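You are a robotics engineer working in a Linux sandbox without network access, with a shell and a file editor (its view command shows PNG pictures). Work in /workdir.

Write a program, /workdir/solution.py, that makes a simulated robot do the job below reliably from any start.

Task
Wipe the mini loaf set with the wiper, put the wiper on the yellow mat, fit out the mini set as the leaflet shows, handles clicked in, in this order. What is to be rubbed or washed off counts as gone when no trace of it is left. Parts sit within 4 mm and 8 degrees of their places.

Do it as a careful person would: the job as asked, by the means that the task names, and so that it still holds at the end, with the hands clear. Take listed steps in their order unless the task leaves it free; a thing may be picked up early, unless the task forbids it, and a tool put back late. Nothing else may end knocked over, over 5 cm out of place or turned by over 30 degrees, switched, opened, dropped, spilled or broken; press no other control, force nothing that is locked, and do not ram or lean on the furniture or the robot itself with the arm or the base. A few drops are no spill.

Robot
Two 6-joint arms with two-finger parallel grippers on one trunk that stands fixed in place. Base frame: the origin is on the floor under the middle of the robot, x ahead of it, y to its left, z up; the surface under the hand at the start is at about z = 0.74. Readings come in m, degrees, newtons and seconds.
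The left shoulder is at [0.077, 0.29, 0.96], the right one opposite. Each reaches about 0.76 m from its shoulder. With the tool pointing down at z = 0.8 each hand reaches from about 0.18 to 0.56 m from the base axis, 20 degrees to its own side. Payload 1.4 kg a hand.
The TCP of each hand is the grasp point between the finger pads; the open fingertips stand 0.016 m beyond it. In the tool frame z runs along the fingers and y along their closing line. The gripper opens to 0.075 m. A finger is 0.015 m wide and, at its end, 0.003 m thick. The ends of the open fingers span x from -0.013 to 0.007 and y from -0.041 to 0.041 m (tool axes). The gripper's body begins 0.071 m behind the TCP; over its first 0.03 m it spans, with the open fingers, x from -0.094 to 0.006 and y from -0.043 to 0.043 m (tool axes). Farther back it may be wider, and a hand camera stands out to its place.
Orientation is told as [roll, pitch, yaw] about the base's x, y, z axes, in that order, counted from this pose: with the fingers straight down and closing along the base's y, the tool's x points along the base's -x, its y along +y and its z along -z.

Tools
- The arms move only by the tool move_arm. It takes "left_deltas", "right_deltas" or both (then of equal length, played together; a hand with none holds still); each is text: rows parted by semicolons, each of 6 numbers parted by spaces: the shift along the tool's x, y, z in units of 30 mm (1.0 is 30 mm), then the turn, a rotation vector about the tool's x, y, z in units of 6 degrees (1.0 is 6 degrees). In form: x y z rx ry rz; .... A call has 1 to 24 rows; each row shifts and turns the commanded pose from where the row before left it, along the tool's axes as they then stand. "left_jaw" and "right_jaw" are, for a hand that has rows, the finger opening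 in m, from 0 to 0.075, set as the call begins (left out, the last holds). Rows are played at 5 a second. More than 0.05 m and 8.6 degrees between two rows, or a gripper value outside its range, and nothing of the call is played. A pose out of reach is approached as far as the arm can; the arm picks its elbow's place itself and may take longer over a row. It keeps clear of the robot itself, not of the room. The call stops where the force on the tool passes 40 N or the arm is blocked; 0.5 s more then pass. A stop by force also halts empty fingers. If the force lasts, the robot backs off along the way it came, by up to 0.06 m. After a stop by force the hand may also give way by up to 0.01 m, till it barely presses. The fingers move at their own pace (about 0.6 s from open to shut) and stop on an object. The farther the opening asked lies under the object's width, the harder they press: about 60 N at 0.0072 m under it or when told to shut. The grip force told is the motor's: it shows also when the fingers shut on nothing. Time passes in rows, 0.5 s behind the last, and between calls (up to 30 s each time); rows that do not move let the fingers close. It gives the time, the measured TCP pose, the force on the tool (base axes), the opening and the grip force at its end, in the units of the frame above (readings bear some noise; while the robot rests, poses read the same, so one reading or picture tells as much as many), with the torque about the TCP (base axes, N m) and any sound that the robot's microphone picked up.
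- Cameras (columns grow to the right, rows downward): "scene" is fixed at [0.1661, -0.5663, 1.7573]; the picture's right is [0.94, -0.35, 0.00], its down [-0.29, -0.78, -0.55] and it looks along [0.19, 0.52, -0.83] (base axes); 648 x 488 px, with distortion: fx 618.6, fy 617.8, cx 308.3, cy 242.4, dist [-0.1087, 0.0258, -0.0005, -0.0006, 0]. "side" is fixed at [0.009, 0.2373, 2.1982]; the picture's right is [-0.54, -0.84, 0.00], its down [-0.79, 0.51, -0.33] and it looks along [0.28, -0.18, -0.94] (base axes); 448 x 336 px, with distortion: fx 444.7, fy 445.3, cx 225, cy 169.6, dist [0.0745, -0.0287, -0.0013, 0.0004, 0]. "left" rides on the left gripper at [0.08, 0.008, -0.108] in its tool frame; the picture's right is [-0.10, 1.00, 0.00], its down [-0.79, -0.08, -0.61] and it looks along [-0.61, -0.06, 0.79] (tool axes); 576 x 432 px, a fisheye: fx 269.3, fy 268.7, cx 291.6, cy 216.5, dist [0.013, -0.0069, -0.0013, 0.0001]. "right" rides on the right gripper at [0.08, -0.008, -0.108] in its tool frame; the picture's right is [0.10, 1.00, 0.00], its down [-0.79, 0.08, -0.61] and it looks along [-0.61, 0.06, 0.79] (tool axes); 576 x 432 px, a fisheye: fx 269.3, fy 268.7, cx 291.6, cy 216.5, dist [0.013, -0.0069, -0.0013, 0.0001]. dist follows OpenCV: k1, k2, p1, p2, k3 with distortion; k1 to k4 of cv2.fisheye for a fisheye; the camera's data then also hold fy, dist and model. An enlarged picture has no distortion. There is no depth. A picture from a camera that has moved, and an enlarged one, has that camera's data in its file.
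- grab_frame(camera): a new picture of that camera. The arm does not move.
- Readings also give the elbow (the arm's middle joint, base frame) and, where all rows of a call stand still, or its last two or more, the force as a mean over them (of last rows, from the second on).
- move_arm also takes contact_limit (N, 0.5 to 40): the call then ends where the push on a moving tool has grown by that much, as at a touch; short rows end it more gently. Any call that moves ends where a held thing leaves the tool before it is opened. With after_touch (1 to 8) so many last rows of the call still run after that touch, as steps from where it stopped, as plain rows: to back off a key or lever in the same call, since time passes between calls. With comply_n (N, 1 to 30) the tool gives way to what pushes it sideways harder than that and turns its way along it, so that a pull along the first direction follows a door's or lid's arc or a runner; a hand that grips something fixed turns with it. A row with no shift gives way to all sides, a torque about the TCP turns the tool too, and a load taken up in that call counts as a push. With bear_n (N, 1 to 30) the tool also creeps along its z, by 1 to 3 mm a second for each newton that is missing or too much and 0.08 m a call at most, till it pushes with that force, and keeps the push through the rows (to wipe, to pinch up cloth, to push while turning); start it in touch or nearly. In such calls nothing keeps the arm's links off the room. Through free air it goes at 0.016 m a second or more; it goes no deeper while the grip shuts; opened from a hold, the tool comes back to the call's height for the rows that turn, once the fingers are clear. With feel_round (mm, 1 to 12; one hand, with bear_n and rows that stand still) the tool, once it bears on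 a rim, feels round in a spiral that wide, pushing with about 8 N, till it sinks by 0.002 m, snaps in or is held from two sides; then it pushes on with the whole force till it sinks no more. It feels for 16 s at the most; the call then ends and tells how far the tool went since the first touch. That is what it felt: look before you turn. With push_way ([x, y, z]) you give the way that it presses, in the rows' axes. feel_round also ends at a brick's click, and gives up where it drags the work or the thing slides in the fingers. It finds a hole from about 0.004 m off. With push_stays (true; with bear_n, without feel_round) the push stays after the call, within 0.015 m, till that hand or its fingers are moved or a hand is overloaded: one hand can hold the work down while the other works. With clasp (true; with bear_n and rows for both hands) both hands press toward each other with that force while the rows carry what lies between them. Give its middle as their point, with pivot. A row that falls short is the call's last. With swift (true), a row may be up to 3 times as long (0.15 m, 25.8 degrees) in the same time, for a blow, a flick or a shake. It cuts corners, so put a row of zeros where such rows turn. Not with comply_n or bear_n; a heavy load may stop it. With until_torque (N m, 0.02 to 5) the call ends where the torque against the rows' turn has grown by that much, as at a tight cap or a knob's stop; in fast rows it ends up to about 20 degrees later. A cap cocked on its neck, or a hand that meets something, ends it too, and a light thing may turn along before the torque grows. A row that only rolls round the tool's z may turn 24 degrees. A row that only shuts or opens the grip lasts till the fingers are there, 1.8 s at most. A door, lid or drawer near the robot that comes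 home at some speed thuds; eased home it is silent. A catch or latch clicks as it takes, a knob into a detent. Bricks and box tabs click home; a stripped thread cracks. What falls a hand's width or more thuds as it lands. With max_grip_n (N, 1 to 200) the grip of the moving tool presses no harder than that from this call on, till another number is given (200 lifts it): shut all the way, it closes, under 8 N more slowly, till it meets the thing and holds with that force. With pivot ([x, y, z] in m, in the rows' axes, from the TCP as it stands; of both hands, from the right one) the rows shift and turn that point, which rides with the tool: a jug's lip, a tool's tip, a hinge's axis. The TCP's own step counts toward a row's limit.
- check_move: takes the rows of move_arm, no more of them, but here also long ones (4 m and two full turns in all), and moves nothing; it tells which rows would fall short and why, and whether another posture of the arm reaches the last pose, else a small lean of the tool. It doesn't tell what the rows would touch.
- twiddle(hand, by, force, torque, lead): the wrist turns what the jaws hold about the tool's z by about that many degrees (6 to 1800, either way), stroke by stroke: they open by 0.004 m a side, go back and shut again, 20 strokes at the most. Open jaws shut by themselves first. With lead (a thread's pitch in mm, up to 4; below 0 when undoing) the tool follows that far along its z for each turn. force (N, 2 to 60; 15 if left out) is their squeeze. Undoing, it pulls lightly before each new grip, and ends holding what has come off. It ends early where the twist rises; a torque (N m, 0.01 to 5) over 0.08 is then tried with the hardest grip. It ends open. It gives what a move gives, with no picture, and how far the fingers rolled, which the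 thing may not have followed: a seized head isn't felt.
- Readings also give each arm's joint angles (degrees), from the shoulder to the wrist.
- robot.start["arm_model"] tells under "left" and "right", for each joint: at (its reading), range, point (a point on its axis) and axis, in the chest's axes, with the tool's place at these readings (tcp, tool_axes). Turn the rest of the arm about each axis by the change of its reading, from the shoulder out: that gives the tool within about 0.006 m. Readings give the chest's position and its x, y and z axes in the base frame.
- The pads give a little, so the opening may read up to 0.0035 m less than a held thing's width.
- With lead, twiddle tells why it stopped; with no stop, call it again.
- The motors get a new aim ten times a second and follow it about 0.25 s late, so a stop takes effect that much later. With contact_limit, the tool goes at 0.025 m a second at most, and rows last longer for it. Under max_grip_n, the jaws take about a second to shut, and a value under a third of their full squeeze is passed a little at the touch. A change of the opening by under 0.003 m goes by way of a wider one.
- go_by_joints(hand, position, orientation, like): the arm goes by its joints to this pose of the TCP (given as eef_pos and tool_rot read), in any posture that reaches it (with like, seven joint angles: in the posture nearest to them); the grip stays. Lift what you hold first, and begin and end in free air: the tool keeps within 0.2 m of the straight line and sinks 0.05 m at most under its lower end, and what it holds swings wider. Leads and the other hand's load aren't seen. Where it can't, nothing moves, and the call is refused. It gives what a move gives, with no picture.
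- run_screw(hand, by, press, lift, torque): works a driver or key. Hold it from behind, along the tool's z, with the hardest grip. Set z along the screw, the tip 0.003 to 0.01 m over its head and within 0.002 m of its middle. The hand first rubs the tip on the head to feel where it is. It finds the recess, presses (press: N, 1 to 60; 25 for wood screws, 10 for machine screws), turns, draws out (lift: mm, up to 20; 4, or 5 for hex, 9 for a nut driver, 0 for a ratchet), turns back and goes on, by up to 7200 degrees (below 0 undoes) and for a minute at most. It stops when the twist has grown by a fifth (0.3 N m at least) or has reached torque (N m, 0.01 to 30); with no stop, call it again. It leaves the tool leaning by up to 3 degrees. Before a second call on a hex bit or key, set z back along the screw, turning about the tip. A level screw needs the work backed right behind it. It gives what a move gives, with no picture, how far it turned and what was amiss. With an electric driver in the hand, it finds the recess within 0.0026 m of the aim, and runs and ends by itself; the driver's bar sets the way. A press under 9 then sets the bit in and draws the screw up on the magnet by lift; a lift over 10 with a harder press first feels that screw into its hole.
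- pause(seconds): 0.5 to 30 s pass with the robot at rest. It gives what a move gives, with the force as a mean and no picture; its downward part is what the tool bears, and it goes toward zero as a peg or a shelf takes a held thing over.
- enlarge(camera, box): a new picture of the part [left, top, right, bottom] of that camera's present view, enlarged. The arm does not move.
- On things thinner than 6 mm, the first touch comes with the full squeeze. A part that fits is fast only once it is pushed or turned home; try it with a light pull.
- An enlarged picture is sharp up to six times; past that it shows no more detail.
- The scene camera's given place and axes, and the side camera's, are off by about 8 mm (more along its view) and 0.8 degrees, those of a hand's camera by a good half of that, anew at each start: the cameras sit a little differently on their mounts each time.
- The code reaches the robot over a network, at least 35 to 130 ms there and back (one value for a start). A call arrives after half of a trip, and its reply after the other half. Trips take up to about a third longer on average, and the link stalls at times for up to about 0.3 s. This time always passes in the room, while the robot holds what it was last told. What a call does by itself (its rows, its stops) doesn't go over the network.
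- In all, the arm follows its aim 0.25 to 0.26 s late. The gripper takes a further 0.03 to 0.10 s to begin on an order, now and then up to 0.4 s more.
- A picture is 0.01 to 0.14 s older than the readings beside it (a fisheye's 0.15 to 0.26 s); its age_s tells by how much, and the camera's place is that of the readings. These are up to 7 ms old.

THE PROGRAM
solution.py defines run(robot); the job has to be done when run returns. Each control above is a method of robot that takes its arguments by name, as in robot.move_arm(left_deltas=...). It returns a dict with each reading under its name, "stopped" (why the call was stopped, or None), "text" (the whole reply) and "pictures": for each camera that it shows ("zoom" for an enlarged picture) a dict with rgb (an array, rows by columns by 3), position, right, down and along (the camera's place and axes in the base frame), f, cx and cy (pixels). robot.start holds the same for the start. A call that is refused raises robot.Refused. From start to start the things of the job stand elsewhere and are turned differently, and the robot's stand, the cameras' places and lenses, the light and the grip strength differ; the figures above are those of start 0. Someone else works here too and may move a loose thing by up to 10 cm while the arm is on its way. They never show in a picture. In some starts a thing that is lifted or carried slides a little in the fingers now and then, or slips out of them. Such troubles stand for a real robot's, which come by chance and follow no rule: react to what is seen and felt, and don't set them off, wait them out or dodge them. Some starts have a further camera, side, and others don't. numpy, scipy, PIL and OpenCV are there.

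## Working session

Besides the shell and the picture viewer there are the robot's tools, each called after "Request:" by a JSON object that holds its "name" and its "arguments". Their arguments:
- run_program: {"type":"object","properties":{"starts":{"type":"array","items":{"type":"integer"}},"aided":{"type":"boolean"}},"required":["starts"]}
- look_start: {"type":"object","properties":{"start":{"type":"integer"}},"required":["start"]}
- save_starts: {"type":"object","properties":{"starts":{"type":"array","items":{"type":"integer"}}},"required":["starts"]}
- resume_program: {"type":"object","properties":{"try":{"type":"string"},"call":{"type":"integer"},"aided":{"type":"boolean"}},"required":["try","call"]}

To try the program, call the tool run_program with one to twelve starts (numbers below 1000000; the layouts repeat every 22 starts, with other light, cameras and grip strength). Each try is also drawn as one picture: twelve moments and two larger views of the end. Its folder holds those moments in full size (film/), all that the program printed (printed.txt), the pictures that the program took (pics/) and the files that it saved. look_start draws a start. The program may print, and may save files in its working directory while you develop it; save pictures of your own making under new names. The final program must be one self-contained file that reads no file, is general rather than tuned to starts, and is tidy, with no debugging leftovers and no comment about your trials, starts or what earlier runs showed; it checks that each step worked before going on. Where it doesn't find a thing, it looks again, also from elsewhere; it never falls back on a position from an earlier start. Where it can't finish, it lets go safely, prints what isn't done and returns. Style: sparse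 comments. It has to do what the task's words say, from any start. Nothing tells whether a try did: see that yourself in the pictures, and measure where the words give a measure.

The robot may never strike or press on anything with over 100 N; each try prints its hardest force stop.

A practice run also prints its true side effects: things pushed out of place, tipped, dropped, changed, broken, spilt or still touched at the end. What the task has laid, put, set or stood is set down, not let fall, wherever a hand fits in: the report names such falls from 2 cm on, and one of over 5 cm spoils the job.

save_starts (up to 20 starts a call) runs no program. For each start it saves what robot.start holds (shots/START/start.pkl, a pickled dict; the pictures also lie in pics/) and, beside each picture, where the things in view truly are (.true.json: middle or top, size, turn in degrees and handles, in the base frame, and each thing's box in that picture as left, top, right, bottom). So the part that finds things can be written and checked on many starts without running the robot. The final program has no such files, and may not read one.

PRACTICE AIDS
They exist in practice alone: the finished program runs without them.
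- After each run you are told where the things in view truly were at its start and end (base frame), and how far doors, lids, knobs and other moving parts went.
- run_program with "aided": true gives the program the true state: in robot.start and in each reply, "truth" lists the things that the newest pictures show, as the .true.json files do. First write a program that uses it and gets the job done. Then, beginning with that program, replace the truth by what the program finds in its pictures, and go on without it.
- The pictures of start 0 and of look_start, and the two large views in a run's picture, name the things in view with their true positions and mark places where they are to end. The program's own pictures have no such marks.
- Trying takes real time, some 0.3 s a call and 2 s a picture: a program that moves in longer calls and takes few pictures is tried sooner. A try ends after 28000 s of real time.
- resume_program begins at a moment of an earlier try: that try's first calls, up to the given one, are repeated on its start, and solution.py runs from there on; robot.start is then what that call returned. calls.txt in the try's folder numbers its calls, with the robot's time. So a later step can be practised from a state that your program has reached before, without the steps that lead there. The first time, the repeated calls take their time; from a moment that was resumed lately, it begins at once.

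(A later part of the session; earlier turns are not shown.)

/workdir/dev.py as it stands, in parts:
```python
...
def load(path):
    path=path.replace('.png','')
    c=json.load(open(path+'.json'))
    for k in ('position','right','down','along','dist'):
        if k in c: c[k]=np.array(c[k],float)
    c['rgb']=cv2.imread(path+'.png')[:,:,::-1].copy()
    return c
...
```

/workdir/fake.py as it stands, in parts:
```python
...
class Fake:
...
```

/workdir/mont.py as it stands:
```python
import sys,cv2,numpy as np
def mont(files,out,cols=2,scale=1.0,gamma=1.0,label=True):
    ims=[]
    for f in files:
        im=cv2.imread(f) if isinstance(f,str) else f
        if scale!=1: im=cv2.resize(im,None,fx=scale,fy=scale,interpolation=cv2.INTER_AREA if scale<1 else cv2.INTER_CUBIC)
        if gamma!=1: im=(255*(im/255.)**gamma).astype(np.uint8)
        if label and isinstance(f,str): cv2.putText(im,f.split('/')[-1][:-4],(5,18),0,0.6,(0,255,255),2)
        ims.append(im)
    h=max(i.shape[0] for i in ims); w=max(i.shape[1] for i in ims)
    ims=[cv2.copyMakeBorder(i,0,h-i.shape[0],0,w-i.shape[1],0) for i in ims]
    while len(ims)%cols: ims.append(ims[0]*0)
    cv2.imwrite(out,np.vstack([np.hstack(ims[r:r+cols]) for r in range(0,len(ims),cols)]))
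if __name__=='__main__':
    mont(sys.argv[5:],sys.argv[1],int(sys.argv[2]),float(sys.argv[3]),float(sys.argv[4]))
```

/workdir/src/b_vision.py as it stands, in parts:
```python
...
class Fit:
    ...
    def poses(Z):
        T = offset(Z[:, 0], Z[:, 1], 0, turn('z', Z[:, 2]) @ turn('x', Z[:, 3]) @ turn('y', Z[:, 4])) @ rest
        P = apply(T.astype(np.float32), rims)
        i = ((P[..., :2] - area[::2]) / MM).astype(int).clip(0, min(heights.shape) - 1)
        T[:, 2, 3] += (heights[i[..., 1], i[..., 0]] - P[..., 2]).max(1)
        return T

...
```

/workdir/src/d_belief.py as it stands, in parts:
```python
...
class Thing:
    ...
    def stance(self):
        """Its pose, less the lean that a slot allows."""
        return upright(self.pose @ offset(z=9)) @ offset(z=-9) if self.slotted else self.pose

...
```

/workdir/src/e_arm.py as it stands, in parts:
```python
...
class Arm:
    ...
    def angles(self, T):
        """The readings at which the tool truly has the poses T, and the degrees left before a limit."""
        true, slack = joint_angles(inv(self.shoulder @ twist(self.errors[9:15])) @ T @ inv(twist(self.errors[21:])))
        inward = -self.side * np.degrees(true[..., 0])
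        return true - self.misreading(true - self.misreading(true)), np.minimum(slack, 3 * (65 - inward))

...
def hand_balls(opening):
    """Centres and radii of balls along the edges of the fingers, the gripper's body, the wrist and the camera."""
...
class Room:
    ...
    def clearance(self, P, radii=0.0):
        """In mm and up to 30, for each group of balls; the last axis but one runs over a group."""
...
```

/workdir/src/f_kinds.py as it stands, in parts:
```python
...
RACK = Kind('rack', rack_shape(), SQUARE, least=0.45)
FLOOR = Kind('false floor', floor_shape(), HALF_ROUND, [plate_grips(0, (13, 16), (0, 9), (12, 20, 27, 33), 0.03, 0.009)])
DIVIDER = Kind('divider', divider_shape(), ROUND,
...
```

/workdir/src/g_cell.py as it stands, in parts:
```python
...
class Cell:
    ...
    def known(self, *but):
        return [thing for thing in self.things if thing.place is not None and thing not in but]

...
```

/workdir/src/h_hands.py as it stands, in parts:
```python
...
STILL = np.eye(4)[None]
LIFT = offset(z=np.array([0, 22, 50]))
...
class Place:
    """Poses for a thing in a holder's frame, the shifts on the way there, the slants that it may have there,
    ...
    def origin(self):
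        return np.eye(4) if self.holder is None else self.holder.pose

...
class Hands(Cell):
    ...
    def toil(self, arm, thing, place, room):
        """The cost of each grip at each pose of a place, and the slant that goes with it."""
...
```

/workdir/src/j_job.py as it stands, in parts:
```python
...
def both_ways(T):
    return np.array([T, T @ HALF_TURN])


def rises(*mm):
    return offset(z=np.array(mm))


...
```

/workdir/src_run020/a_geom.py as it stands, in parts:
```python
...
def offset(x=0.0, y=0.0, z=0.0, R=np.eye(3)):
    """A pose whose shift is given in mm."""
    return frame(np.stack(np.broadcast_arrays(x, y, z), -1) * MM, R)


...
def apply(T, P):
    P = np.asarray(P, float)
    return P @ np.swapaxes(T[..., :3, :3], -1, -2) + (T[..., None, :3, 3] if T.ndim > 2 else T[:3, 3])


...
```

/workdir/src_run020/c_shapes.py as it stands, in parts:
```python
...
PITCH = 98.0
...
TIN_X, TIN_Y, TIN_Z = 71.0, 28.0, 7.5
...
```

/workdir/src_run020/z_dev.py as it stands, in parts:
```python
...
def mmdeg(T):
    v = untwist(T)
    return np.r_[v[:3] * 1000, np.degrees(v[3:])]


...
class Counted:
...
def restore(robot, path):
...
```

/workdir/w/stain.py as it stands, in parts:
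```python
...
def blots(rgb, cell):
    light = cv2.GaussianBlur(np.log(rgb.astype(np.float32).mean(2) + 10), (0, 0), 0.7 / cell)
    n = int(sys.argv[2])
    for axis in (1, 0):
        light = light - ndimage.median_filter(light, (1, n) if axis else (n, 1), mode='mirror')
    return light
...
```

```bash
cd /workdir; cat dev.py | head -80; cat w/s4.py; cat fake.py | head -60
```

```text
import os; os.environ['OFFLINE']='1'
import json,glob,cv2,numpy as np,pickle,sys,os,time
for _f in sorted(glob.glob('/workdir/src/[a-z]_*.py')): exec(compile(open(_f).read(),_f,'exec'))
from mont import mont
np.set_printoptions(precision=2,suppress=True,linewidth=170)
def load(path):
    path=path.replace('.png','')
    c=json.load(open(path+'.json'))
    for k in ('position','right','down','along','dist'):
        if k in c: c[k]=np.array(c[k],float)
    c['rgb']=cv2.imread(path+'.png')[:,:,::-1].copy()
    return c
def pic(run,n,start='*'):
    return load(glob.glob(f'/workdir/runs/{run:03d}_start{start}/pics/{n:03d}_*.png')[0])
def truth(i):
    th={}
    for f in glob.glob(f'/workdir/shots/{i%22}/pics/*.true.json'):
        for x in json.load(open(f))['things']:
            th[(x['name'],tuple(x.get('centre',x.get('top'))))]=x
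    return [th[k] for k in sorted(th)]
def named(i,name): return [t for t in truth(i) if name in t['name']]
def overlay(view,items,scale=2,gamma=0.7,crop=None):
    im=cv2.resize(view.rgb[:,:,::-1],None,fx=scale,fy=scale,interpolation=cv2.INTER_CUBIC)
    im=(255*(im/255.)**gamma).astype(np.uint8)
    for it in items:
        shape,T,col=it[:3]
        uv,n,J,seen=view.samples(shape,T,it[3] if len(it)>3 else NO_FACES)
        for p in ((uv[seen]+0.5)*scale-0.5): cv2.circle(im,(int(p[0]*8),int(p[1]*8)),8,col,-1,cv2.LINE_AA,3)
    if crop: im=im[crop[1]*scale:crop[3]*scale,crop[0]*scale:crop[2]*scale].copy()
    return im
def rect(v,origin,ax,ay,w,h,res=0.0002,grid=0.01,gamma=0.75):
    u=np.arange(-w/2,w/2,res); vv=np.arange(-h/2,h/2,res)
    P=np.array(origin)+u[None,:,None]*np.array(ax)-vv[:,None,None]*np.array(ay)
    uv=v.project(apply(inv(v.pose),P)).astype(np.float32)
    im=cv2.remap(v.rgb[:,:,::-1],uv[...,0],uv[...,1],cv2.INTER_CUBIC)
    im=(255*(im/255.)**gamma).astype(np.uint8)
    for k in range(-30,31):
        x=int(round((k*grid+w/2)/res)); y=int(round((-k*grid+h/2)/res))
        cv2.putText(im,str(round(k*grid*1000)),(x-5,12),0,0.4,(0,255,255)); cv2.putText(im,str(round(k*grid*1000)),(2,y+4),0,0.4,(0,255,255))
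        for j in range(-30,31):
            cv2.circle(im,(x,int(round((-j*grid+h/2)/res))),1,(0,0,255),-1)
    return im
def mmdeg(T):
    v=untwist(T); return np.r_[v[:3]*1000,np.degrees(v[3:])]
def shot(run,start,call):
    d=f'/workdir/runs/{run:03d}_start{start}'
    calls=[l.split() for l in open(d+'/calls.txt')]
    k=sum(1 for c in calls[:call] if c[3] in('grab_frame','enlarge'))
    f=[x for x in sorted(glob.glob(d+'/pics/*.png'),key=lambda x:int(os.path.basename(x).split('_')[0])) if not os.path.basename(x).startswith('000')]
    return View(load(f[k-1]))
from fake import *
os.chdir('/workdir/tmp')
job=ideal(int(sys.argv[1]))
for st in sys.argv[2:]:
    t=time.time()
    getattr(job,st)()
    print('=====',st,time.time()-t)
t=time.time()
job.find=lambda things,near:(job.put(things[0],flat(0.4,0.1),ON_TABLE),True)[1]
job.recover(job.lids[0]); print(time.time()-t)
job.withdraw()
from dev import *
class Fake:
    class Refused(Exception): pass
    def __init__(s,i):
        s.start=pickle.load(open(f'/workdir/shots/{i}/start.pkl','rb'))
        s.T={n:frame(s.start[n+'_eef_pos'],Rotation.from_euler('xyz',s.start[n+'_tool_rot'],degrees=True).as_matrix()@DOWN) for n in ('left','right')}
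        s.w={'left':0.075,'right':0.075}; s.clock=0; s.thick=lambda n:0.002
    def reply(s,**k):
        r=dict(text='clock snap',stopped=None,clock=s.clock,pictures={})
        for n in s.T:
            r[n+'_eef_pos']=s.T[n][:3,3]; r[n+'_tool_rot']=Rotation.from_matrix(s.T[n][:3,:3]@DOWN).as_euler('xyz',degrees=True)
            r[n+'_gripper_width']=s.w[n]; r[n+'_wrist_force']=r[n+'_torque']=[0,0,0]
        r.update(k); return r
    def move_arm(s,**k):
        for n in s.T:
            if n+'_deltas' in k:
                rows=np.array([r.split() for r in k[n+'_deltas'].split(';')],float); assert len(rows)<=24
                for r in rows:
                    assert norm(r[:3])*0.03<=0.05 and norm(r[3:])*6<=8.6,r
                    s.T[n]=s.T[n]@twist(r*np.repeat([0.03,np.radians(6)],3))
                s.clock+=0.2*len(rows)+0.6
                if n+'_jaw' in k: s.w[n]=k[n+'_jaw'] or s.thick(n)
        return s.reply()
    def go_by_joints(s,**k): return s.reply()
    def pause(s,seconds): s.clock+=seconds; return s.reply()
    def grab_frame(s,camera): return s.reply(pictures={camera:s.start['pictures'][camera]})
    def enlarge(s,camera,box):
        v=View(s.start['pictures'][camera]); c=v.c
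        mid=np.array([box[0]+box[2],box[1]+box[3]])/2; h=(box[2]-box[0])/2; k=288/h
        z=dict(c); z.pop('dist',None); z.pop('model',None); z['f']=z['fy']=c['f']*k; z['cx']=288+(c['cx']-mid[0])*k; z['cy']=288+(c['cy']-mid[1])*k
        u,w=np.meshgrid(np.arange(576)+.5,np.arange(576)+.5)
        z['rgb']=v.colours(np.dstack([(u-z['cx'])/z['f'],(w-z['cy'])/z['f'],np.ones_like(u)]))[0]
        return s.reply(pictures={'zoom':z})
def ideal(i):
    """A job whose things stand at the truth and whose looks always succeed."""
    r=Fake(i); job=Job(Counted(r))
    P=lambda t:np.array(t.get('centre',t.get('top')))
    def T(t): return flat(*P(t)[:2],t['yaw']+90)
    job.put(job.set,T(named(i,'loaf set')[0]),ON_TABLE); sy=job.set.pose[1,3]
    job.put(job.rack,flat(0.56,sy-0.234),ON_TABLE)
    for th,t in zip(job.floors,named(i,'floor')): job.put(th,T(t),ON_TABLE)
    for th,t in zip(job.lids,named(i,'lid')): job.put(th,T(t),ON_TABLE)
    for thing, place in zip(job.dividers + job.handles, np.r_[SLOTS, HOLES]): job.put(thing,place,ON_TABLE,job.rack)
    job.mat=Thing(Kind('mat',block_shape(105,95,0,4))); job.put(job.mat,flat(0.385,sy-0.278),ON_TABLE)
    corners = np.concatenate([apply(thing.pose, thing.shape.corners()).reshape(-1, 3) for thing in (job.mat, job.rack,*job.floors,*job.lids)])
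    job.bounds = ConvexHull(corners[:, :2]).equations
    job.look=lambda *a:True; job.see=lambda *a:True; job.see_fingers=lambda *a:True
    job.press=lambda route,z,x=0,y=0,newtons=0: (route.arm.line(route.at(x,y,max(z,0))),max(z,0))[1]
    job.cloth_cells=lambda *a:np.array([[0.385,sy-0.278,0.75]])
    def thick(n):
        a=job.left if n=='left' else job.right
        f=sys._getframe()
        while f and 'grips' not in f.f_locals: f=f.f_back
        return f.f_locals['grips'].width if f else 0.003
    r.thick=thick
    job.stained=lambda tin: [job.overlooks(apply(job.set.pose,level_grid(np.array([-70,70,tin-27,tin+27])*MM,TIN_Z*MM,0.0107)).reshape(-1,3)).__next__(),False][1]
    job.slide_lid=lambda route:(job.carry(route,route.at(-154,0,24)),route.arm.line(route.at()),job.release(route,IN_SET),True)[3]
    return job
```

```bash
cd /workdir; for s in 22 23 25 27 30 31 32 34 35 38 41 42; do echo "== $s"; grep -E "ROUTE" runs/021_start$s/log.txt | sed -E 's/ from.*//; s/^[0-9]+ [0-9]+s ROUTE //; s/false floor/floor/' | tr '\n' '|' | cut -c1-900; echo; done
```

```text
== 22
floor left [0.4, 0.4, 0.4] direct|floor left [4.4, 4.4] direct|floor right [0.6] direct|divider right [11.6, 12.7, 18.7] stand|divider left [2.6] direct|divider right [4.0, 9.7] direct|divider right [7.2] direct|lid left [7.1, 7.9, 7.1] stand|lid left [0.1] direct|lid left [6.6, 6.4] stand|lid right [0.1] direct|lid left [6.6] stand|lid right [0.1] direct|handle right [3.1, 1.1] direct|handle right [0.1] direct|

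== 23
floor left [0.8, 0.8, 0.8] direct|floor left [3.6, 3.6] direct|floor right [4.9] direct|divider right [16.6, 16.6, 18.5] stand|divider right [16.6, inf, 19.4] stand|none|lid left [6.6, 13.4, 11.6] stand|lid left [0.3] direct|lid left [10.5, 6.7] stand|lid left [0.4] direct|lid left [9.8] stand|lid right [0.1] direct|handle right [4.3, 2.3] direct|handle right [4.3, 2.3] direct|none|handle left [0.7, inf] direct|handle right [2.3, inf] direct|none|

== 25
floor left [0.6, 0.6, 0.6] direct|floor left [1.8, 1.8] direct|floor right [1.3] direct|divider right [11.8, 11.9, 15.8] stand|divider left [1.8] direct|divider right [3.9, 7.7] direct|divider right [5.3] direct|lid left [0.1, inf, inf] direct|lid left [6.7, 6.8] stand|lid left [0.4] direct|lid left [6.5] stand|lid right [0.1] direct|handle right [5.2, 1.9] direct|handle right [0.1] direct|

== 27
floor left [0.2, 0.2, 0.2] direct|floor left [2.0, 2.0] direct|floor right [0.2] direct|divider right [10.1, 11.1, 15.1] stand|divider left [1.8] direct|divider right [3.1, 7.2] direct|divider right [5.4] direct|lid left [7.2, inf, 7.2] stand|lid right [0.8] direct|lid left [inf, 6.5] stand|lid right [0.1] direct|none|lid left [2.7] direct|handle right [2.6, 1.0] direct|handle right [0.1] direct|

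== 30
floor left [0.4, 0.4, 0.4] direct|floor left [1.4, 1.4] direct|floor right [1.5] direct|divider right [11.5, 11.8, 16.8] stand|divider left [3.9] direct|divider right [5.0, 9.4] direct|divider right [6.2] direct|lid left [inf, 0.2, inf] direct|lid left [6.5, inf] stand|lid left [0.3] direct|none|lid left [0.1] direct|handle right [5.4, 2.2] direct|handle right [0.1] direct|

== 31
floor left [0.2, 0.2, 0.2] direct|floor left [0.2, 0.2] direct|floor left [2.1] direct|divider left [8.4, 10.4, 15.2] direct|divider right [10.2, 15.0] stand|divider left [1.7] direct|divider right [6.6] direct|lid left [4.9, inf, 4.9] direct|lid left [inf, 6.6] stand|lid left [0.4] direct|none|lid left [7.5] stand|lid left [1.3] direct|handle left [2.0, 4.8] direct|handle right [0.1] direct|

== 32
floor left [0.4, 0.4, 0.4] direct|floor left [1.5, 1.5] direct|floor right [3.8] direct|divider right [12.0, 13.2, 21.6] stand|divider left [3.9] direct|divider right [8.5, 16.3] direct|divider right [10.9] direct|lid left [13.1, 11.8, 11.8] stand|lid left [0.1] direct|lid left [6.6, 6.6] stand|lid left [0.2] direct|lid left [6.5] stand|lid right [0.1] direct|handle right [4.5, 2.3] direct|handle right [0.1] direct|

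== 34
floor left [0.2, 0.2, 0.2] direct|floor left [0.1, 0.1] direct|floor left [0.3] direct|divider left [4.0, 9.8, inf] direct|divider left [8.8, 12.7] direct|divider right [12.9] stand|divider left [3.0] direct|lid left [1.5, inf, 1.5] direct|lid left [inf, 6.5] stand|lid left [0.3] direct|none|lid left [0.1] direct|handle left [1.0, 3.7] direct|handle right [0.1] direct|

== 35
floor left [0.1, 0.1, 0.1] direct|floor left [0.4, 0.4] direct|none|none|none|handle right [3.9, 2.3] direct|handle left [0.1] direct|handle right [0.1] direct|none|

== 38
floor left [0.2, 0.2, 0.2] direct|floor left [1.5, 1.5] direct|floor right [0.6] direct|divider right [10.5, 11.6, 17.6] stand|divider left [1.1] direct|divider right [4.1, 9.9] direct|divider right [7.6] direct|lid left [8.1, 8.2, inf] stand|lid right [1.7] direct|lid left [6.5, inf] stand|lid right [0.1] direct|none|lid left [1.4] direct|handle right [3.1, 1.1] direct|handle right [0.1] direct|

== 41
floor left [0.8, 0.8, 0.8] direct|floor left [2.7, 2.7] direct|floor right [1.5] direct|divider right [13.4, 13.7, 18.4] stand|divider left [2.3] direct|divider right [5.1, 9.8] direct|divider right [6.5] direct|lid left [8.7, 11.2, inf] stand|lid left [2.8] direct|lid left [6.7, inf] stand|lid left [0.5] direct|none|lid left [0.7] direct|handle right [5.9, 2.1] direct|handle right [0.1] direct|

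== 42
floor left [inf, 1.8, 1.8] direct|floor right [1.6, 1.6] direct|floor right [0.3] direct|divider right [7.6, 8.9, 17.3] direct|divider right [4.0, 10.0] direct|divider right [8.2] direct|lid left [7.1, 7.1, inf] stand|lid right [0.8] direct|lid left [6.4, inf] stand|lid right [0.1] direct|none|lid left [6.4] stand|lid right [0.1] direct|handle right [1.2, 0.5] direct|handle right [0.1] direct|
```

```bash
cd /workdir; cat > w/t35.py <<'E'
from fake import *
r=Counted(Fake(13))
job=restore(r,'021_start35/ck162.pkl')
for t in job.known(): print(t.name, t.holder and t.holder.name, mmdeg(t.pose), t.done)
th=[f for f in job.floors if not f.done][0]
goal=Place(job.set, both_ways(offset(0, -PITCH, TIN_Z)), rises(0, 25, 62))
room=job.room(th)
here = Place(None, th.stance[None], LIFT, STILL)
for arm in job.arms:
    print(arm.name, np.degrees(arm.errors[:6]), arm.errors[9:15])
    print('take',job.toil(arm,th,here,room)[0].ravel().round(1))
    print('bring',job.toil(arm,th,goal,room)[0].round(1).T)
    T=goal.origin@goal.poses[0]@FLOOR.grips[0].poses
    print(arm.angles(T)[1].round(0))
    c,rr=hand_balls(0.03); print(room.clearance(apply(T,c),rr).round(0))
E
./py w/t35.py
```

```text
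loaf set None [537.7   57.89 739.94  -0.01  -0.02   0.58] False
false floor loaf set [538.04 155.35 748.14   0.09  -0.19   0.65] True
false floor loaf set [537.54  57.09 748.21  -0.04  -0.13   0.61] True
false floor None [346.62 160.64 740.06   0.02   0.03  10.32] False
rack None [ 561.05 -173.7   739.99   -0.08    0.03    0.63] False
lid None [323.05 319.43 739.91   0.04   0.   -86.31] False
lid None [573.51 345.87 740.03   0.04   0.04 -82.27] False
lid None [442.22 349.3  739.94   0.     0.02 -84.99] False
mat None [ 384. -221.  740.    0.    0.    0.] False
divider rack [ 523.06 -174.11  744.01   -0.08    0.03    0.63] False
divider rack [ 561.06 -173.7   743.99   -0.08    0.03    0.63] False
divider rack [ 599.05 -173.28  743.97   -0.08    0.03    0.63] False
handle rack [ 561.82 -243.69  744.08   -0.08    0.03    0.63] False
handle rack [ 562.28 -285.69  744.14   -0.08    0.03    0.63] False
left [ 0.96  0.74 -0.51  2.89 -1.15  0.49] [ 0.01 -0.   -0.    0.01 -0.01  0.  ]
take [0.1 inf 0.  inf 0.1 inf 0.3 inf 0.5 inf 0.4 inf 0.5 inf 0.7 inf 0.4 inf 0.2 inf 0.3 inf 0.6 inf 0.8 inf 0.6 inf 0.7 inf 1.  inf]
bring [[inf inf inf inf inf inf inf inf inf inf inf inf inf inf inf inf inf inf inf inf inf inf inf inf inf inf inf inf inf inf inf inf]
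 [inf inf inf inf inf inf inf inf inf inf inf inf inf inf inf inf inf inf inf inf inf inf inf inf inf inf inf inf inf inf inf inf]]
[ -44.  -57.  -24.  -80.   -7. -102.    6. -121.  -50.  -51.  -28.  -74.  -11.  -95.    2. -114.  -45.  -57.  -24.  -80.   -7. -102.    6. -121.  -50.  -52.  -29.  -74.
  -12.  -96.    2. -115.]
[ 8.  8. 11. 11.  8.  8.  2.  2.  2.  2.  7.  7. 10. 10.  5. 10. 11. 11. 14. 14. 10. 10.  5.  5.  3.  3.  8.  8. 12. 12.  8. 11.]
right [ 0.21  0.28 -1.11 -3.67 -0.85 -2.81] [-0.02 -0.    0.    0.   -0.    0.  ]
take [inf inf inf 5.5 inf 0.2 inf 0.3 inf inf inf inf inf 1.2 inf 0.7 inf inf inf 6.  inf 0.5 inf 0.6 inf inf inf inf inf 1.5 inf 1. ]
bring [[inf inf inf inf inf inf inf inf inf inf inf inf inf inf inf inf inf inf inf inf inf inf inf inf inf inf inf inf inf inf inf inf]
 [inf inf inf inf inf inf inf inf inf inf inf inf inf inf inf inf inf inf inf inf inf inf inf inf inf inf inf inf inf inf inf inf]]
[-37. -28. -55. -13. -72.  -1. -88.   8. -33. -32. -51. -16. -67.  -4. -83.   6. -38. -28. -56. -13. -73.  -1. -88.   8. -34. -32. -51. -17. -68.  -4. -83.   5.]
[ 8.  8. 11. 11.  8.  8.  2.  2.  2.  2.  7.  7. 10. 10.  5. 10. 11. 11. 14. 14. 10. 10.  5.  5.  3.  3.  8.  8. 12. 12.  8. 11.]
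```

```bash
cd /workdir; grep -E "SLIPPED|left the tool" runs/*/log.txt | cut -c1-260 | head -40; ls runs | sed 's/_start/ /' | awk '{a[$1]=a[$1]" "$2} END{for(k in a) print k":"a[k]}' | sort
```

```text
runs/017_start3/log.txt:44 101s TEXT ['stopped in row 2 (left hand): the held thing left the tool; the commanded pose is now the measured one']
runs/017_start3/log.txt:45 102s SLIPPED false floor 0.0 [540.32 153.59 757.68]
runs/018_start2/log.txt:196 335s TEXT ['stopped in row 2 (left hand): the held thing left the tool; the commanded pose is now the measured one']
runs/018_start2/log.txt:196 335s SLIPPED lid 0.0 [333.59 300.53 784.83]
runs/018_start3/log.txt:63 121s SLIPPED false floor 0.0 [543.38  53.66 763.38]
runs/019_start2/log.txt:207 358s TEXT ['stopped in row 2 (left hand): the held thing left the tool; the commanded pose is now the measured one']
runs/019_start2/log.txt:207 358s SLIPPED lid 0.0002 [333.27 299.14 780.65]
003: 3
004: 12
005: 3
006: 3
007: 3
008: 0 3 7
009: 10 3 7
010: 3
011: 3
012: 3
013: 3
014: 3
015: 3
016: 11 3 4
017: 11 20 3 4 6 7
018: 11 2 3 4 6 7
019: 2
020: 0 1 10 12 13 15 16 19 20 5 8 9
021: 22 23 25 27 30 31 32 34 35 38 41 42
```

```bash
cd /workdir; python3 mont.py tmp/m.jpg 5 1.2 0.8 $(ls runs/021_start*/tin*_-98.png) $(ls runs/021_start{22,25,31,34}/tin*_0.png runs/021_start{25,31}/tin*_98.png); ls runs/021_start*/tin*_-98.png
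```

```text
runs/021_start22/tin107_-98.png
runs/021_start23/tin111_-98.png
runs/021_start25/tin105_-98.png
runs/021_start27/tin114_-98.png
runs/021_start30/tin106_-98.png
runs/021_start31/tin094_-98.png
runs/021_start32/tin109_-98.png
runs/021_start34/tin091_-98.png
runs/021_start35/tin109_-98.png
runs/021_start35/tin114_-98.png
runs/021_start38/tin107_-98.png
runs/021_start41/tin106_-98.png
runs/021_start42/tin107_-98.png
```

View /workdir/tmp/m.jpg

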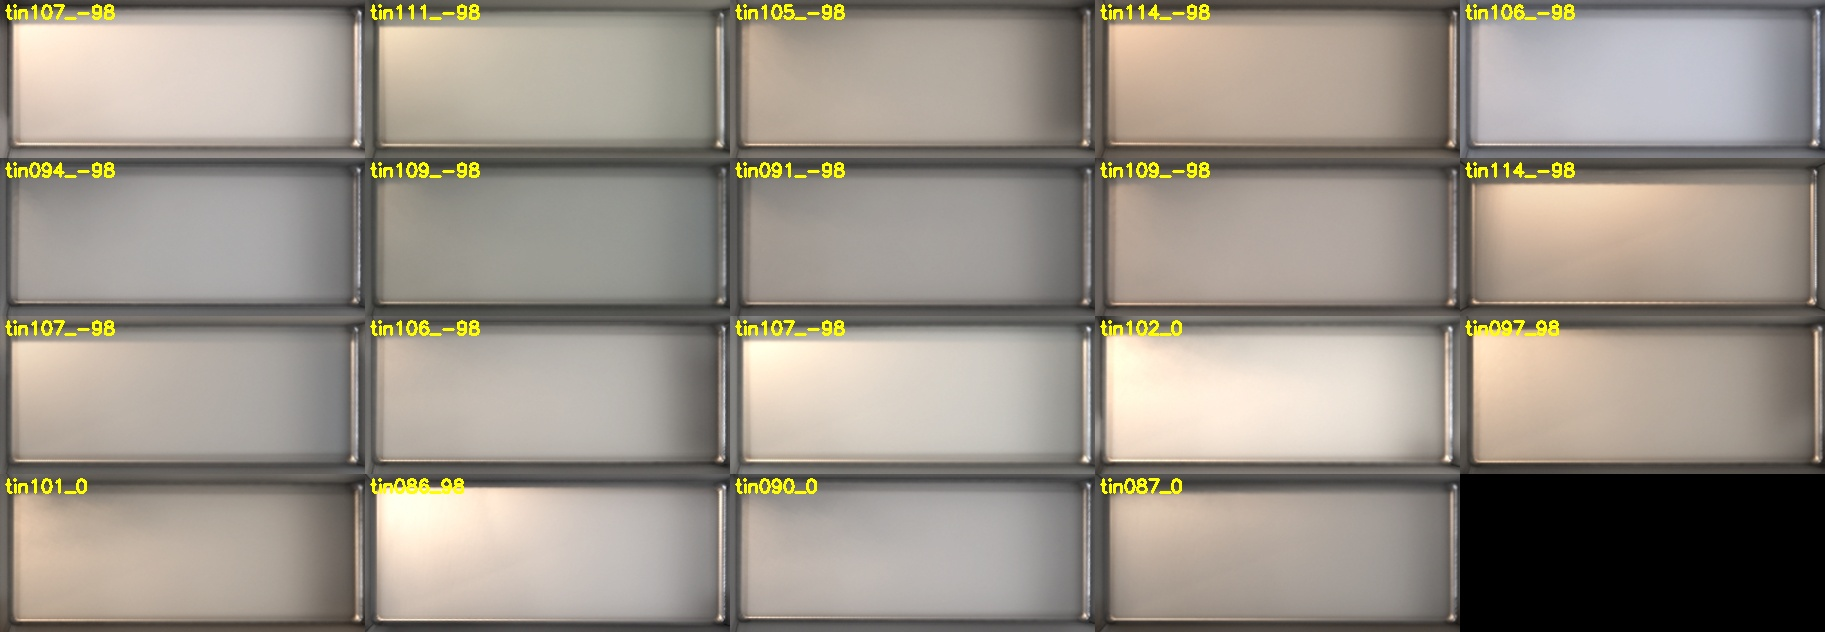

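```bash
cd /workdir; for d in runs/02[01]_*; do echo -n "$(basename $d): "; grep -E "search (scene|side|left|right) (loaf|rack)" $d/log.txt | sed -E 's/^[0-9]+ [0-9]+s search //' | tr '\n' '|'; grep -E "see (left|right) w loaf" $d/log.txt | head -4 | sed -E 's/.* s ([0-9.]+) .* off ([0-9.]+).*/\1\/\2/' | tr '\n' ' '; grep -c "search left\|search right" $d/log.txt; done; cat > w/stain2.py <<'E'
from dev import *
for f in sorted(glob.glob('/workdir/runs/021_start*/tin*.png')):
    im=cv2.imread(f)[::-1,:,::-1]
    out=[]
    for inset in (3.5,4.5,5.5):
        k=int((5+inset)*2); d=blots(im[k:-k,k:-k]); out.append('%.3f %3d'%(d.max(),(d>0.03).sum()))
    if float(out[0].split()[0])>0.03: print(f[-30:],out)
E
./py w/stain2.py; cat w/stain.py | head -30
```

```text
020_start0: scene loaf set 0.62 [537.48   0.59] -0|scene rack 0.62 [ 557.09 -226.57] -0|0.50/1.1 0.53/1.6 0.61/0.5 0.57/1.8 0
020_start1: scene loaf set 0.65 [535.51  66.04] 0|scene rack 0.63 [ 556.75 -170.87] 0|0.60/2.5 0.52/2.3 0.62/1.5 0.61/2.1 0
020_start10: scene loaf set 0.62 [554.67  39.62] -1|scene rack 0.66 [ 566.78 -172.18] -0|0.63/1.5 0.53/1.8 0.60/1.8 0.58/1.5 0
020_start12: scene loaf set 0.62 [551.45 160.74] 1|scene rack 0.66 [569.21 -70.27] 0|0.61/2.1 0.56/2.1 0.65/0.9 0.61/1.4 0
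020_start13: scene loaf set 0.63 [542.93  83.55] -0|scene rack 0.79 [ 560.95 -169.46] -0|0.52/1.7 0.51/2.1 0.61/2.5 0.59/1.5 0
020_start15: scene loaf set 0.54 [547.45  32.68] 0|scene rack 0.50 [ 570.17 -214.24] -1|side rack 0.70 [ 561.88 -173.1 ] -0|0.57/1.6 0.56/0.9 0.54/2.2 0.53/1.4 0
020_start16: scene loaf set 0.64 [550.54  33.29] 0|scene rack 0.68 [ 568.78 -211.24] 0|0.53/2.0 0.50/2.8 0.58/1.1 0.54/2.2 0
020_start19: scene loaf set 0.63 [541.79  69.1 ] -0|scene rack 0.66 [ 560.73 -167.24] -0|0.59/1.8 0.58/1.8 0.61/1.3 0.59/1.2 0
020_start20: scene loaf set 0.70 [539.78 -35.15] 1|scene rack 0.66 [ 561.6 -279.4] 1|0.53/1.3 0.52/2.5 0.62/1.4 0.53/1.1 0
020_start5: scene loaf set 0.72 [534.28   4.43] 0|scene rack 0.75 [ 552.67 -220.95] 0|0.63/0.9 0.53/2.8 0.58/1.2 0.53/1.5 0
020_start8: scene loaf set 0.69 [540.    54.08] -0|scene rack 0.72 [ 558.   -172.98] -0|0.61/0.6 0.51/1.4 0.49/1.1 0.47/2.8 0
020_start9: scene loaf set 0.62 [527.96 136.49] -1|scene rack 0.69 [ 547.69 -106.98] -1|0.61/2.0 0.50/1.8 0.62/1.2 0.58/1.2 0
021_start22: scene loaf set 0.73 [534.32   3.03] 0|scene rack 0.81 [ 554.73 -228.27] 0|0.58/1.7 0.52/1.5 0.62/0.5 0.57/1.6 0
021_start23: scene loaf set 0.47 [550.14  77.43] 5|scene rack 0.61 [ 561.91 -163.61] 1|0.59/2.1 0.53/3.1 0.57/2.0 0.57/1.8 0
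021_start25: scene loaf set 0.62 [544.31  57.03] -1|scene rack 0.63 [ 559.75 -175.62] -0|0.60/1.2 0.55/1.5 0.55/1.7 0.53/1.5 0
021_start27: scene loaf set 0.63 [527.38  -6.52] 1|scene rack 0.69 [ 548.76 -232.32] 0|0.61/0.9 0.56/1.9 0.61/1.3 0.56/1.8 0
021_start30: scene loaf set 0.65 [546.96  54.01] 0|scene rack 0.77 [ 565.5 -177.9] 0|0.63/0.7 0.53/1.2 0.59/1.2 0.56/1.5 0
021_start31: scene loaf set 0.63 [520.92 101.01] -0|scene rack 0.64 [ 545.81 -124.51] -0|0.64/0.9 0.54/1.2 0.58/1.2 0.58/1.2 0
021_start32: scene loaf set 0.63 [551.09  56.95] 0|scene rack 0.70 [ 571.49 -170.62] 1|0.59/1.6 0.53/1.0 0.61/1.5 0.57/1.2 0
021_start34: scene loaf set 0.66 [541.09 174.8 ] -0|scene rack 0.66 [557.36 -66.23] -0|0.60/2.0 0.53/1.6 0.61/1.3 0.60/1.5 0
021_start35: scene loaf set 0.66 [532.8   57.91] 1|scene rack 0.72 [ 556.97 -175.76] 1|0.60/1.2 0.51/1.2 0.60/2.6 0.56/1.9 0
021_start38: scene loaf set 0.66 [543.36   4.89] -0|scene rack 0.75 [ 559.24 -231.98] -0|0.50/1.6 0.52/1.3 0.61/1.0 0.54/2.3 0
021_start41: scene loaf set 0.70 [549.21  64.87] -0|scene rack 0.66 [ 564.77 -172.38] -0|0.65/1.7 0.55/1.3 0.59/1.2 0.58/0.9 0
021_start42: scene loaf set 0.60 [527.34 -45.57] -0|scene rack 0.62 [ 553.8 -267.6] 0|0.58/1.5 0.56/3.2 0.59/1.0 0.54/1.2 0
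/runs/021_start22/tin102_0.png ['0.041   5', '0.011   0', '0.010   0']
uns/021_start22/tin107_-98.png ['0.038  16', '0.029   0', '0.023   0']
uns/021_start23/tin111_-98.png ['0.050  24', '0.041  10', '0.013   0']
runs/021_start25/tin097_98.png ['0.033   5', '0.036   9', '0.037   8']
uns/021_start25/tin105_-98.png ['0.053  13', '0.019   0', '0.009   0']
uns/021_start27/tin114_-98.png ['0.036   9', '0.011   0', '0.007   0']
uns/021_start30/tin106_-98.png ['0.043   7', '0.018   0', '0.006   0']
uns/021_start31/tin094_-98.png ['0.041  16', '0.040  17', '0.034   9']
uns/021_start32/tin109_-98.png ['0.049  11', '0.017   0', '0.009   0']
/runs/021_start34/tin087_0.png ['0.065  10', '0.012   0', '0.011   0']
uns/021_start34/tin091_-98.png ['0.032   4', '0.026   0', '0.027   0']
uns/021_start35/tin109_-98.png ['0.087  31', '0.048   8', '0.018   0']
uns/021_start35/tin114_-98.png ['0.070  16', '0.037   4', '0.021   0']
uns/021_start38/tin107_-98.png ['0.034   4', '0.019   0', '0.011   0']
uns/021_start42/tin107_-98.png ['0.035   4', '0.016   0', '0.012   0']
from dev import *
def blots(rgb, cell):
    light = cv2.GaussianBlur(np.log(rgb.astype(np.float32).mean(2) + 10), (0, 0), 0.7 / cell)
    n = int(sys.argv[2])
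    for axis in (1, 0):
        light = light - ndimage.median_filter(light, (1, n) if axis else (n, 1), mode='mirror')
    return light
out=[]
for f in sorted(glob.glob('/workdir/runs/*/tin*.png'))[-int(sys.argv[1]):]:
    im=cv2.imread(f)
    if im.shape[1]>400: im=cv2.resize(im,None,fx=0.5,fy=0.5,interpolation=cv2.INTER_AREA)
    h,w=im.shape[:2]
    c=im[h//2-50:h//2+50,w//2-136:w//2+134]
    d=blots(c,0.5)
    t=[]
    for p in ((0,0),(100,0),(0,269),(100,269),(50,100)):
        m=np.ones((100,270),np.float32); cv2.circle(m,p[::-1],7,0.9,-1); m=cv2.GaussianBlur(m,(0,0),1.5)
        t.append(blots(c*m[...,None],0.5).min())
    print(f[14:], round(float(d.min()),3), (d<-0.02).sum(), (d<-0.03).sum(), np.round(np.array(t)*100,1))
    o=np.clip(128+d*2000,0,255).astype(np.uint8); p='/workdir/tmp/b%02d.png'%len(out); cv2.imwrite(p,np.vstack([c,np.dstack([o]*3)])); out.append(p)
os.system('cd /workdir; python3 mont.py tmp/m.png 6 0.9 1 '+' '.join(out))
```

```bash
cd /workdir; for k in "false floor" divider lid handle; do echo "== $k"; grep -h "SITS $k" runs/021_*/log.txt | sed -E 's/.*\[(.*)\]/\1/' | python3 -c "
import sys,numpy as np
a=np.array([l.split() for l in sys.stdin],float); np.set_printoptions(precision=2,suppress=True); print(len(a),'mean',a.mean(0),'sd',a.std(0),'max',np.abs(a).max(0))"; done
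for s in 22 25 27 30 31 32 34 38 41 42; do f=runs/021_start$s/log.txt; echo "$s: div presses $(grep -c 'press divider' $f) nose $(grep -c ' nose ' $f) handle presses: $(grep 'press handle' $f | awk '{printf "%s ", $6}') nosee: $(grep NOSEE $f | awk '{printf "%s%s ", $5,$6}') text: $(grep TEXT $f | sed -E 's/.*TEXT //' | cut -c1-60 | sort | uniq -c | tr '\n' ' ')"; done
```

```text
== false floor
35 mean [ 0.65 -0.06  0.71  0.05 -0.19  0.01] sd [0.94 0.68 0.24 0.11 0.17 0.22] max [2.38 1.39 1.33 0.33 0.55 0.48]
== divider
30 mean [ 0.56  0.    0.47 -0.07 -2.2  -0.09] sd [0.8  0.74 0.17 0.16 2.44 0.53] max [2.1  1.38 0.89 0.63 6.17 1.56]
== lid
33 mean [-0.31  0.11  0.44  0.05  0.07 -0.03] sd [0.5  0.56 0.19 0.14 0.11 0.18] max [1.05 1.63 0.89 0.32 0.29 0.45]
== handle
22 mean [-1.27 -0.21 -0.62  0.07  0.1  -0.  ] sd [0.57 0.62 0.34 0.37 0.25 0.38] max [2.22 1.76 1.13 1.21 0.79 1.01]
22: div presses 8 nose 27 handle presses: 0.0 0.0 3 0.0 0.0 3  nosee: zloaf zloaf  text:       2 ['heard: snap'] 
25: div presses 9 nose 21 handle presses: 0.0 0.0 3 0.0 0.0 3  nosee: zloaf zloaf wdivider zdivider wdivider zdivider  text:       2 ['heard: snap'] 
27: div presses 8 nose 21 handle presses: 0.0 0.0 3 6 0.0 0.0 3  nosee: zloaf zloaf zloaf zloaf  text:       2 ['heard: snap'] 
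30: div presses 8 nose 21 handle presses: 0.0 0.0 3 0.0 0.0 3 6  nosee: zloaf zloaf wdivider wdivider wdivider zloaf wdivider zdivider wdivider wloaf  text:       2 ['heard: snap'] 
31: div presses 8 nose 21 handle presses: 0.0 0.0 3 0.0 0.0 3 6  nosee: wdivider wdivider zloaf zdivider wloaf wloaf  text:       2 ['heard: snap'] 
32: div presses 8 nose 21 handle presses: 0.0 0.0 3 0.0 0.0 3  nosee: zloaf zloaf wdivider wdivider zdivider zdivider wloaf  text:       2 ['heard: snap'] 
34: div presses 9 nose 21 handle presses: 0.0 0.0 3 6 0.0 0.0 3  nosee: zloaf zloaf zrack zrack wloaf  text:       2 ['heard: snap'] 
38: div presses 8 nose 24 handle presses: 0.0 0.0 3 0.0 0.0 3  nosee: zloaf zloaf wdivider zdivider wdivider zdivider zloaf  text:       2 ['heard: snap'] 
41: div presses 9 nose 21 handle presses: 0.0 0.0 3 0.0 0.0 3 6  nosee: wfalse zloaf wdivider wloaf wloaf  text:       2 ['heard: snap'] 
42: div presses 6 nose 21 handle presses: 0.0 0.0 3 0.0 0.0 3 6  nosee: zloaf zloaf zloaf zloaf  text:       2 ['heard: snap'] 
```

```bash
cd /workdir; ls runs/021_start22/film | head -20; ls runs/021_start22/pics | tail -3; tail -3 runs/021_start22/calls.txt | cut -c1-200; for s in 22 25 30 32 41; do echo == $s; grep -E "SITS (div|false)|ROUTE divider" runs/021_start$s/log.txt | cut -c1-190; done; python3 - <<'E'
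import json,glob
for x in json.load(open(glob.glob('/workdir/shots/0/pics/*scene.true.json')[0]))['things']: print({k:v for k,v in x.items() if k!='box'})
E
```

```text
00_0s.png
01_45s.png
02_88s.png
03_120s.png
04_172s.png
05_254s.png
06_348s.png
07_487s.png
08_667s.png
09_787s.png
10_920s.png
11_990s.png
595_scene.png
596_zoom.json
596_zoom.png
545 990.0 s pause
546 990.0 s grab_frame
547 990.1 s enlarge
== 22
132 377s SITS false floor [ 2.38  0.21  0.76  0.12 -0.15  0.12]
156 415s SITS false floor [ 0.75 -0.5   1.   -0.17 -0.21  0.27]
181 456s SITS false floor [ 0.4   0.83  0.62 -0.07 -0.13 -0.23]
181 456s ROUTE divider right [11.6, 12.7, 18.7] stand from [ 520.07 -226.32  744.  ] 0 tip [ 0.  0. 26.] dir [ 0.    0.66 -0.75] slant 0 3 to [ 0.75 -0.51 13.5 ] 0
210 494s ROUTE divider left [2.6] direct from [538.22   8.94 753.96] 0 tip [ 0.  0. 26.] dir [ 0.   -0.66 -0.75] slant 0 0 to [ 2.28 98.35 13.5 ] 0
242 541s SITS divider [ 0.38  0.24  0.33 -0.22 -0.47 -0.35]
242 541s ROUTE divider right [4.0, 9.7] direct from [ 557.98 -226.36  744.05] 0 tip [ 0.  0. 26.] dir [ 0.    0.66 -0.75] slant 3 3 to [ 0.75 -0.51 13.5 ] 0
273 587s SITS divider [ 1.09 -0.36  0.47  0.19 -3.41 -1.56]
273 587s ROUTE divider right [7.2] direct from [ 595.99 -226.15  744.01] 0 tip [ 0.  0. 26.] dir [ 0.    0.47 -0.88] slant 6 0 to [  0.4  -97.17  13.5 ] 0
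301 622s SITS divider [-0.08 -0.48  0.22 -0.21 -1.39 -1.05]
== 25
130 368s SITS false floor [ 0.23  0.29  0.93  0.15 -0.23  0.48]
153 400s SITS false floor [ 0.85 -0.54  0.58 -0.03  0.03  0.02]
180 450s SITS false floor [ 1.56  1.39  0.63  0.14 -0.38 -0.35]
180 450s ROUTE divider right [11.8, 11.9, 15.8] stand from [ 521.91 -175.7   743.97] 0 tip [ 0.  0. 26.] dir [ 0.    0.66 -0.75] slant 0 3 to [ 0.91 -0.7  13.5 ] 0
212 505s ROUTE divider left [1.8] direct from [543.09  58.31 754.41] 0 tip [ 0.  0. 26.] dir [ 0.   -0.66 -0.75] slant 0 0 to [ 0.16 98.27 13.5 ] 1
241 545s SITS divider [ 0.35  0.59  0.36 -0.01 -0.35 -0.08]
241 545s ROUTE divider right [3.9, 7.7] direct from [ 559.85 -176.2   743.93] 0 tip [ 0.  0. 26.] dir [ 0.    0.66 -0.75] slant 0 3 to [ 0.91 -0.7  13.5 ] 0
275 603s SITS divider [ 1.48  1.36  0.89 -0.15 -2.81  0.02]
275 603s ROUTE divider right [5.3] direct from [ 597.83 -176.63  743.97] -1 tip [ 0.  0. 26.] dir [ 0.    0.57 -0.82] slant 6 0 to [  1.56 -96.61  13.5 ] 0
313 658s SITS divider [ 0.58 -0.55  0.49 -0.18 -1.43 -0.47]
== 30
130 369s SITS false floor [ 0.54  0.09  0.77  0.18 -0.17  0.08]
154 405s SITS false floor [ 0.43 -1.02  1.05  0.04 -0.23  0.19]
180 452s SITS false floor [ 1.78  0.96  0.64 -0.05 -0.47 -0.37]
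180 452s ROUTE divider right [11.5, 11.8, 16.8] stand from [ 523.08 -175.63  743.88] 0 tip [ 0.  0. 26.] dir [ 0.    0.57 -0.82] slant 0 0 to [  1.78 -97.04  13.5 ] 0
209 494s ROUTE divider left [3.9] direct from [540.64 -37.86 754.07] 0 tip [ 0.  0. 26.] dir [ 0.   -0.66 -0.75] slant 3 0 to [ 0.49 98.16 13.5 ] 0
241 542s SITS divider [ 0.65  0.96  0.39 -0.04 -0.19  0.08]
241 542s ROUTE divider right [5.0, 9.4] direct from [ 560.08 -176.5   743.77] 0 tip [ 0.  0. 26.] dir [ 0.    0.66 -0.75] slant 0 3 to [ 0.44 -1.05 13.5 ] 0
275 599s SITS divider [ 1.97  1.25  0.73 -0.1  -3.56  0.34]
275 599s ROUTE divider right [6.2] direct from [ 597.94 -176.68  743.73] 0 tip [ 0.  0. 26.] dir [ 0.    0.57 -0.82] slant 6 0 to [  1.78 -97.04  13.5 ] 0
308 647s SITS divider [ 0.47 -0.51  0.43  0.13 -4.74  0.15]
== 32
133 368s SITS false floor [ 0.24  0.02  0.89  0.33 -0.29  0.13]
157 404s SITS false floor [ 0.38 -1.14  1.02  0.01 -0.45  0.01]
183 450s SITS false floor [ 0.21  1.12  0.97 -0.13 -0.55 -0.26]
183 450s ROUTE divider right [12.0, 13.2, 21.6] stand from [ 531.63 -169.05  743.86] 0 tip [ 0.  0. 26.] dir [ 0.    0.57 -0.82] slant 0 3 to [  0.21 -96.88  13.5 ] 0
212 492s ROUTE divider left [3.9] direct from [546.52 -35.27 753.96] -1 tip [ 0.  0. 26.] dir [ 0.   -0.66 -0.75] slant 3 0 to [ 0.17 98.11 13.5 ] 0
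243 538s SITS divider [-0.4  -0.82  0.4  -0.01  2.93 -0.08]
243 538s ROUTE divider right [8.5, 16.3] direct from [ 568.86 -169.49  743.76] 0 tip [ 0.  0. 26.] dir [ 0.    0.66 -0.75] slant 3 6 to [ 0.39 -1.17 13.5 ] 0
276 594s SITS divider [ 1.82  0.28  0.74 -0.15 -5.37 -0.21]
276 594s ROUTE divider right [10.9] direct from [ 606.72 -169.08  743.81] 0 tip [ 0.  0. 26.] dir [ 0.    0.66 -0.75] slant 6 0 to [  0.21 -96.88  13.5 ] 0
308 639s SITS divider [-1.64 -0.81  0.33  0.1   2.95 -0.94]
== 41
130 360s SITS false floor [-0.65  0.1   0.44  0.12 -0.17 -0.17]
154 394s SITS false floor [ 1.09 -0.98  0.52  0.05 -0.03 -0.02]
180 441s SITS false floor [ 1.96 -0.53  0.59  0.04 -0.46 -0.4 ]
180 441s ROUTE divider right [13.4, 13.7, 18.4] stand from [ 525.74 -172.2   743.9 ] 0 tip [ 0.  0. 26.] dir [ 0.    0.66 -0.75] slant 0 3 to [ 1.1  -1.05 13.5 ] 0
212 494s ROUTE divider left [2.3] direct from [543.45  61.86 754.34] 0 tip [ 0.  0. 26.] dir [ 0.   -0.66 -0.75] slant 0 0 to [-0.74 98.28 13.5 ] 0
242 537s SITS divider [ 0.3   0.63  0.25 -0.63 -0.74 -0.63]
242 537s ROUTE divider right [5.1, 9.8] direct from [ 563.29 -173.23  743.76] 0 tip [ 0.  0. 26.] dir [ 0.    0.66 -0.75] slant 0 3 to [ 1.1  -1.05 13.5 ] 0
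284 604s SITS divider [ 0.39  0.04  0.68  0.01 -4.93  0.17]
284 604s ROUTE divider right [6.5] direct from [ 601.32 -173.44  743.8 ] 0 tip [ 0.  0. 26.] dir [ 0.    0.57 -0.82] slant 6 0 to [  1.96 -98.53  13.5 ] 0
315 649s SITS divider [ 0.24  0.09  0.65 -0.12 -4.01 -0.34]
{'name': 'wiper', 'centre': [0.384, -0.266, 0.751], 'corners': [[0.313, -0.341, 0.746], [0.456, -0.322, 0.744], [0.455, -0.198, 0.744], [0.309, -0.199, 0.744]], 'top_z': 0.766}
{'name': 'mini loaf set', 'centre': [0.54, 0.01, 0.772], 'size': [0.314, 0.165, 0.052], 'yaw': -90.0, 'tilt': 0, 'foot_top_z': [0.746, 0.798]}
{'name': 'yellow mat', 'top': [0.385, -0.268, 0.744], 'size': [0.21, 0.19], 'yaw': -90.0}
{'name': 'pierced false floor', 'centre': [0.332, 0.114, 0.752], 'size': [0.054, 0.14, 0.024], 'yaw': -90.0, 'tilt': 0, 'foot_top_z': [0.74, 0.764]}
{'name': 'tin divider', 'centre': [0.522, -0.224, 0.764], 'size': [0.063, 0.002, 0.04], 'yaw': -90.0, 'tilt': 0, 'foot_top_z': [0.744, 0.784]}
{'name': 'mini sliding lid', 'centre': [0.335, 0.29, 0.755], 'size': [0.084, 0.168, 0.03], 'yaw': -164.0, 'tilt': 0, 'foot_top_z': [0.74, 0.77]}
{'name': 'pierced false floor', 'centre': [0.342, 0.006, 0.752], 'size': [0.054, 0.14, 0.024], 'yaw': -101.0, 'tilt': 0, 'foot_top_z': [0.74, 0.764]}
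{'name': 'tin divider', 'centre': [0.56, -0.224, 0.764], 'size': [0.063, 0.002, 0.04], 'yaw': -90.0, 'tilt': 0, 'foot_top_z': [0.744, 0.784]}
{'name': 'mini sliding lid', 'centre': [0.471, 0.281, 0.755], 'size': [0.084, 0.168, 0.03], 'yaw': 170.0, 'tilt': 0, 'foot_top_z': [0.74, 0.77]}
{'name': 'pierced false floor', 'centre': [0.356, -0.094, 0.752], 'size': [0.054, 0.14, 0.024], 'yaw': -86.0, 'tilt': 0, 'foot_top_z': [0.74, 0.764]}
{'name': 'tin divider', 'centre': [0.598, -0.224, 0.764], 'size': [0.063, 0.002, 0.04], 'yaw': -90.0, 'tilt': 0, 'foot_top_z': [0.744, 0.784]}
{'name': 'mini sliding lid', 'centre': [0.647, 0.319, 0.755], 'size': [0.084, 0.168, 0.03], 'yaw': -114.0, 'tilt': 0, 'foot_top_z': [0.74, 0.77]}
{'name': 'carrying handle', 'centre': [0.56, -0.294, 0.778], 'size': [0.015, 0.085, 0.068], 'yaw': -90.0, 'tilt': 3, 'foot_top_z': [0.744, 0.812]}
{'name': 'carrying handle', 'centre': [0.56, -0.336, 0.778], 'size': [0.015, 0.085, 0.068], 'yaw': -90.0, 'tilt': 3, 'foot_top_z': [0.744, 0.812]}
{'name': 'five-hole plate', 'centre': [0.385, -0.485, 0.748], 'size': [0.156, 0.156, 0.016], 'yaw': -65.0, 'tilt': 0, 'foot_top_z': [0.74, 0.756]}
{'name': 'red spacer', 'centre': [0.325, -0.615, 0.752], 'size': [0.02, 0.02, 0.024], 'yaw': 180.0, 'tilt': 0, 'foot_top_z': [0.74, 0.764]}
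```

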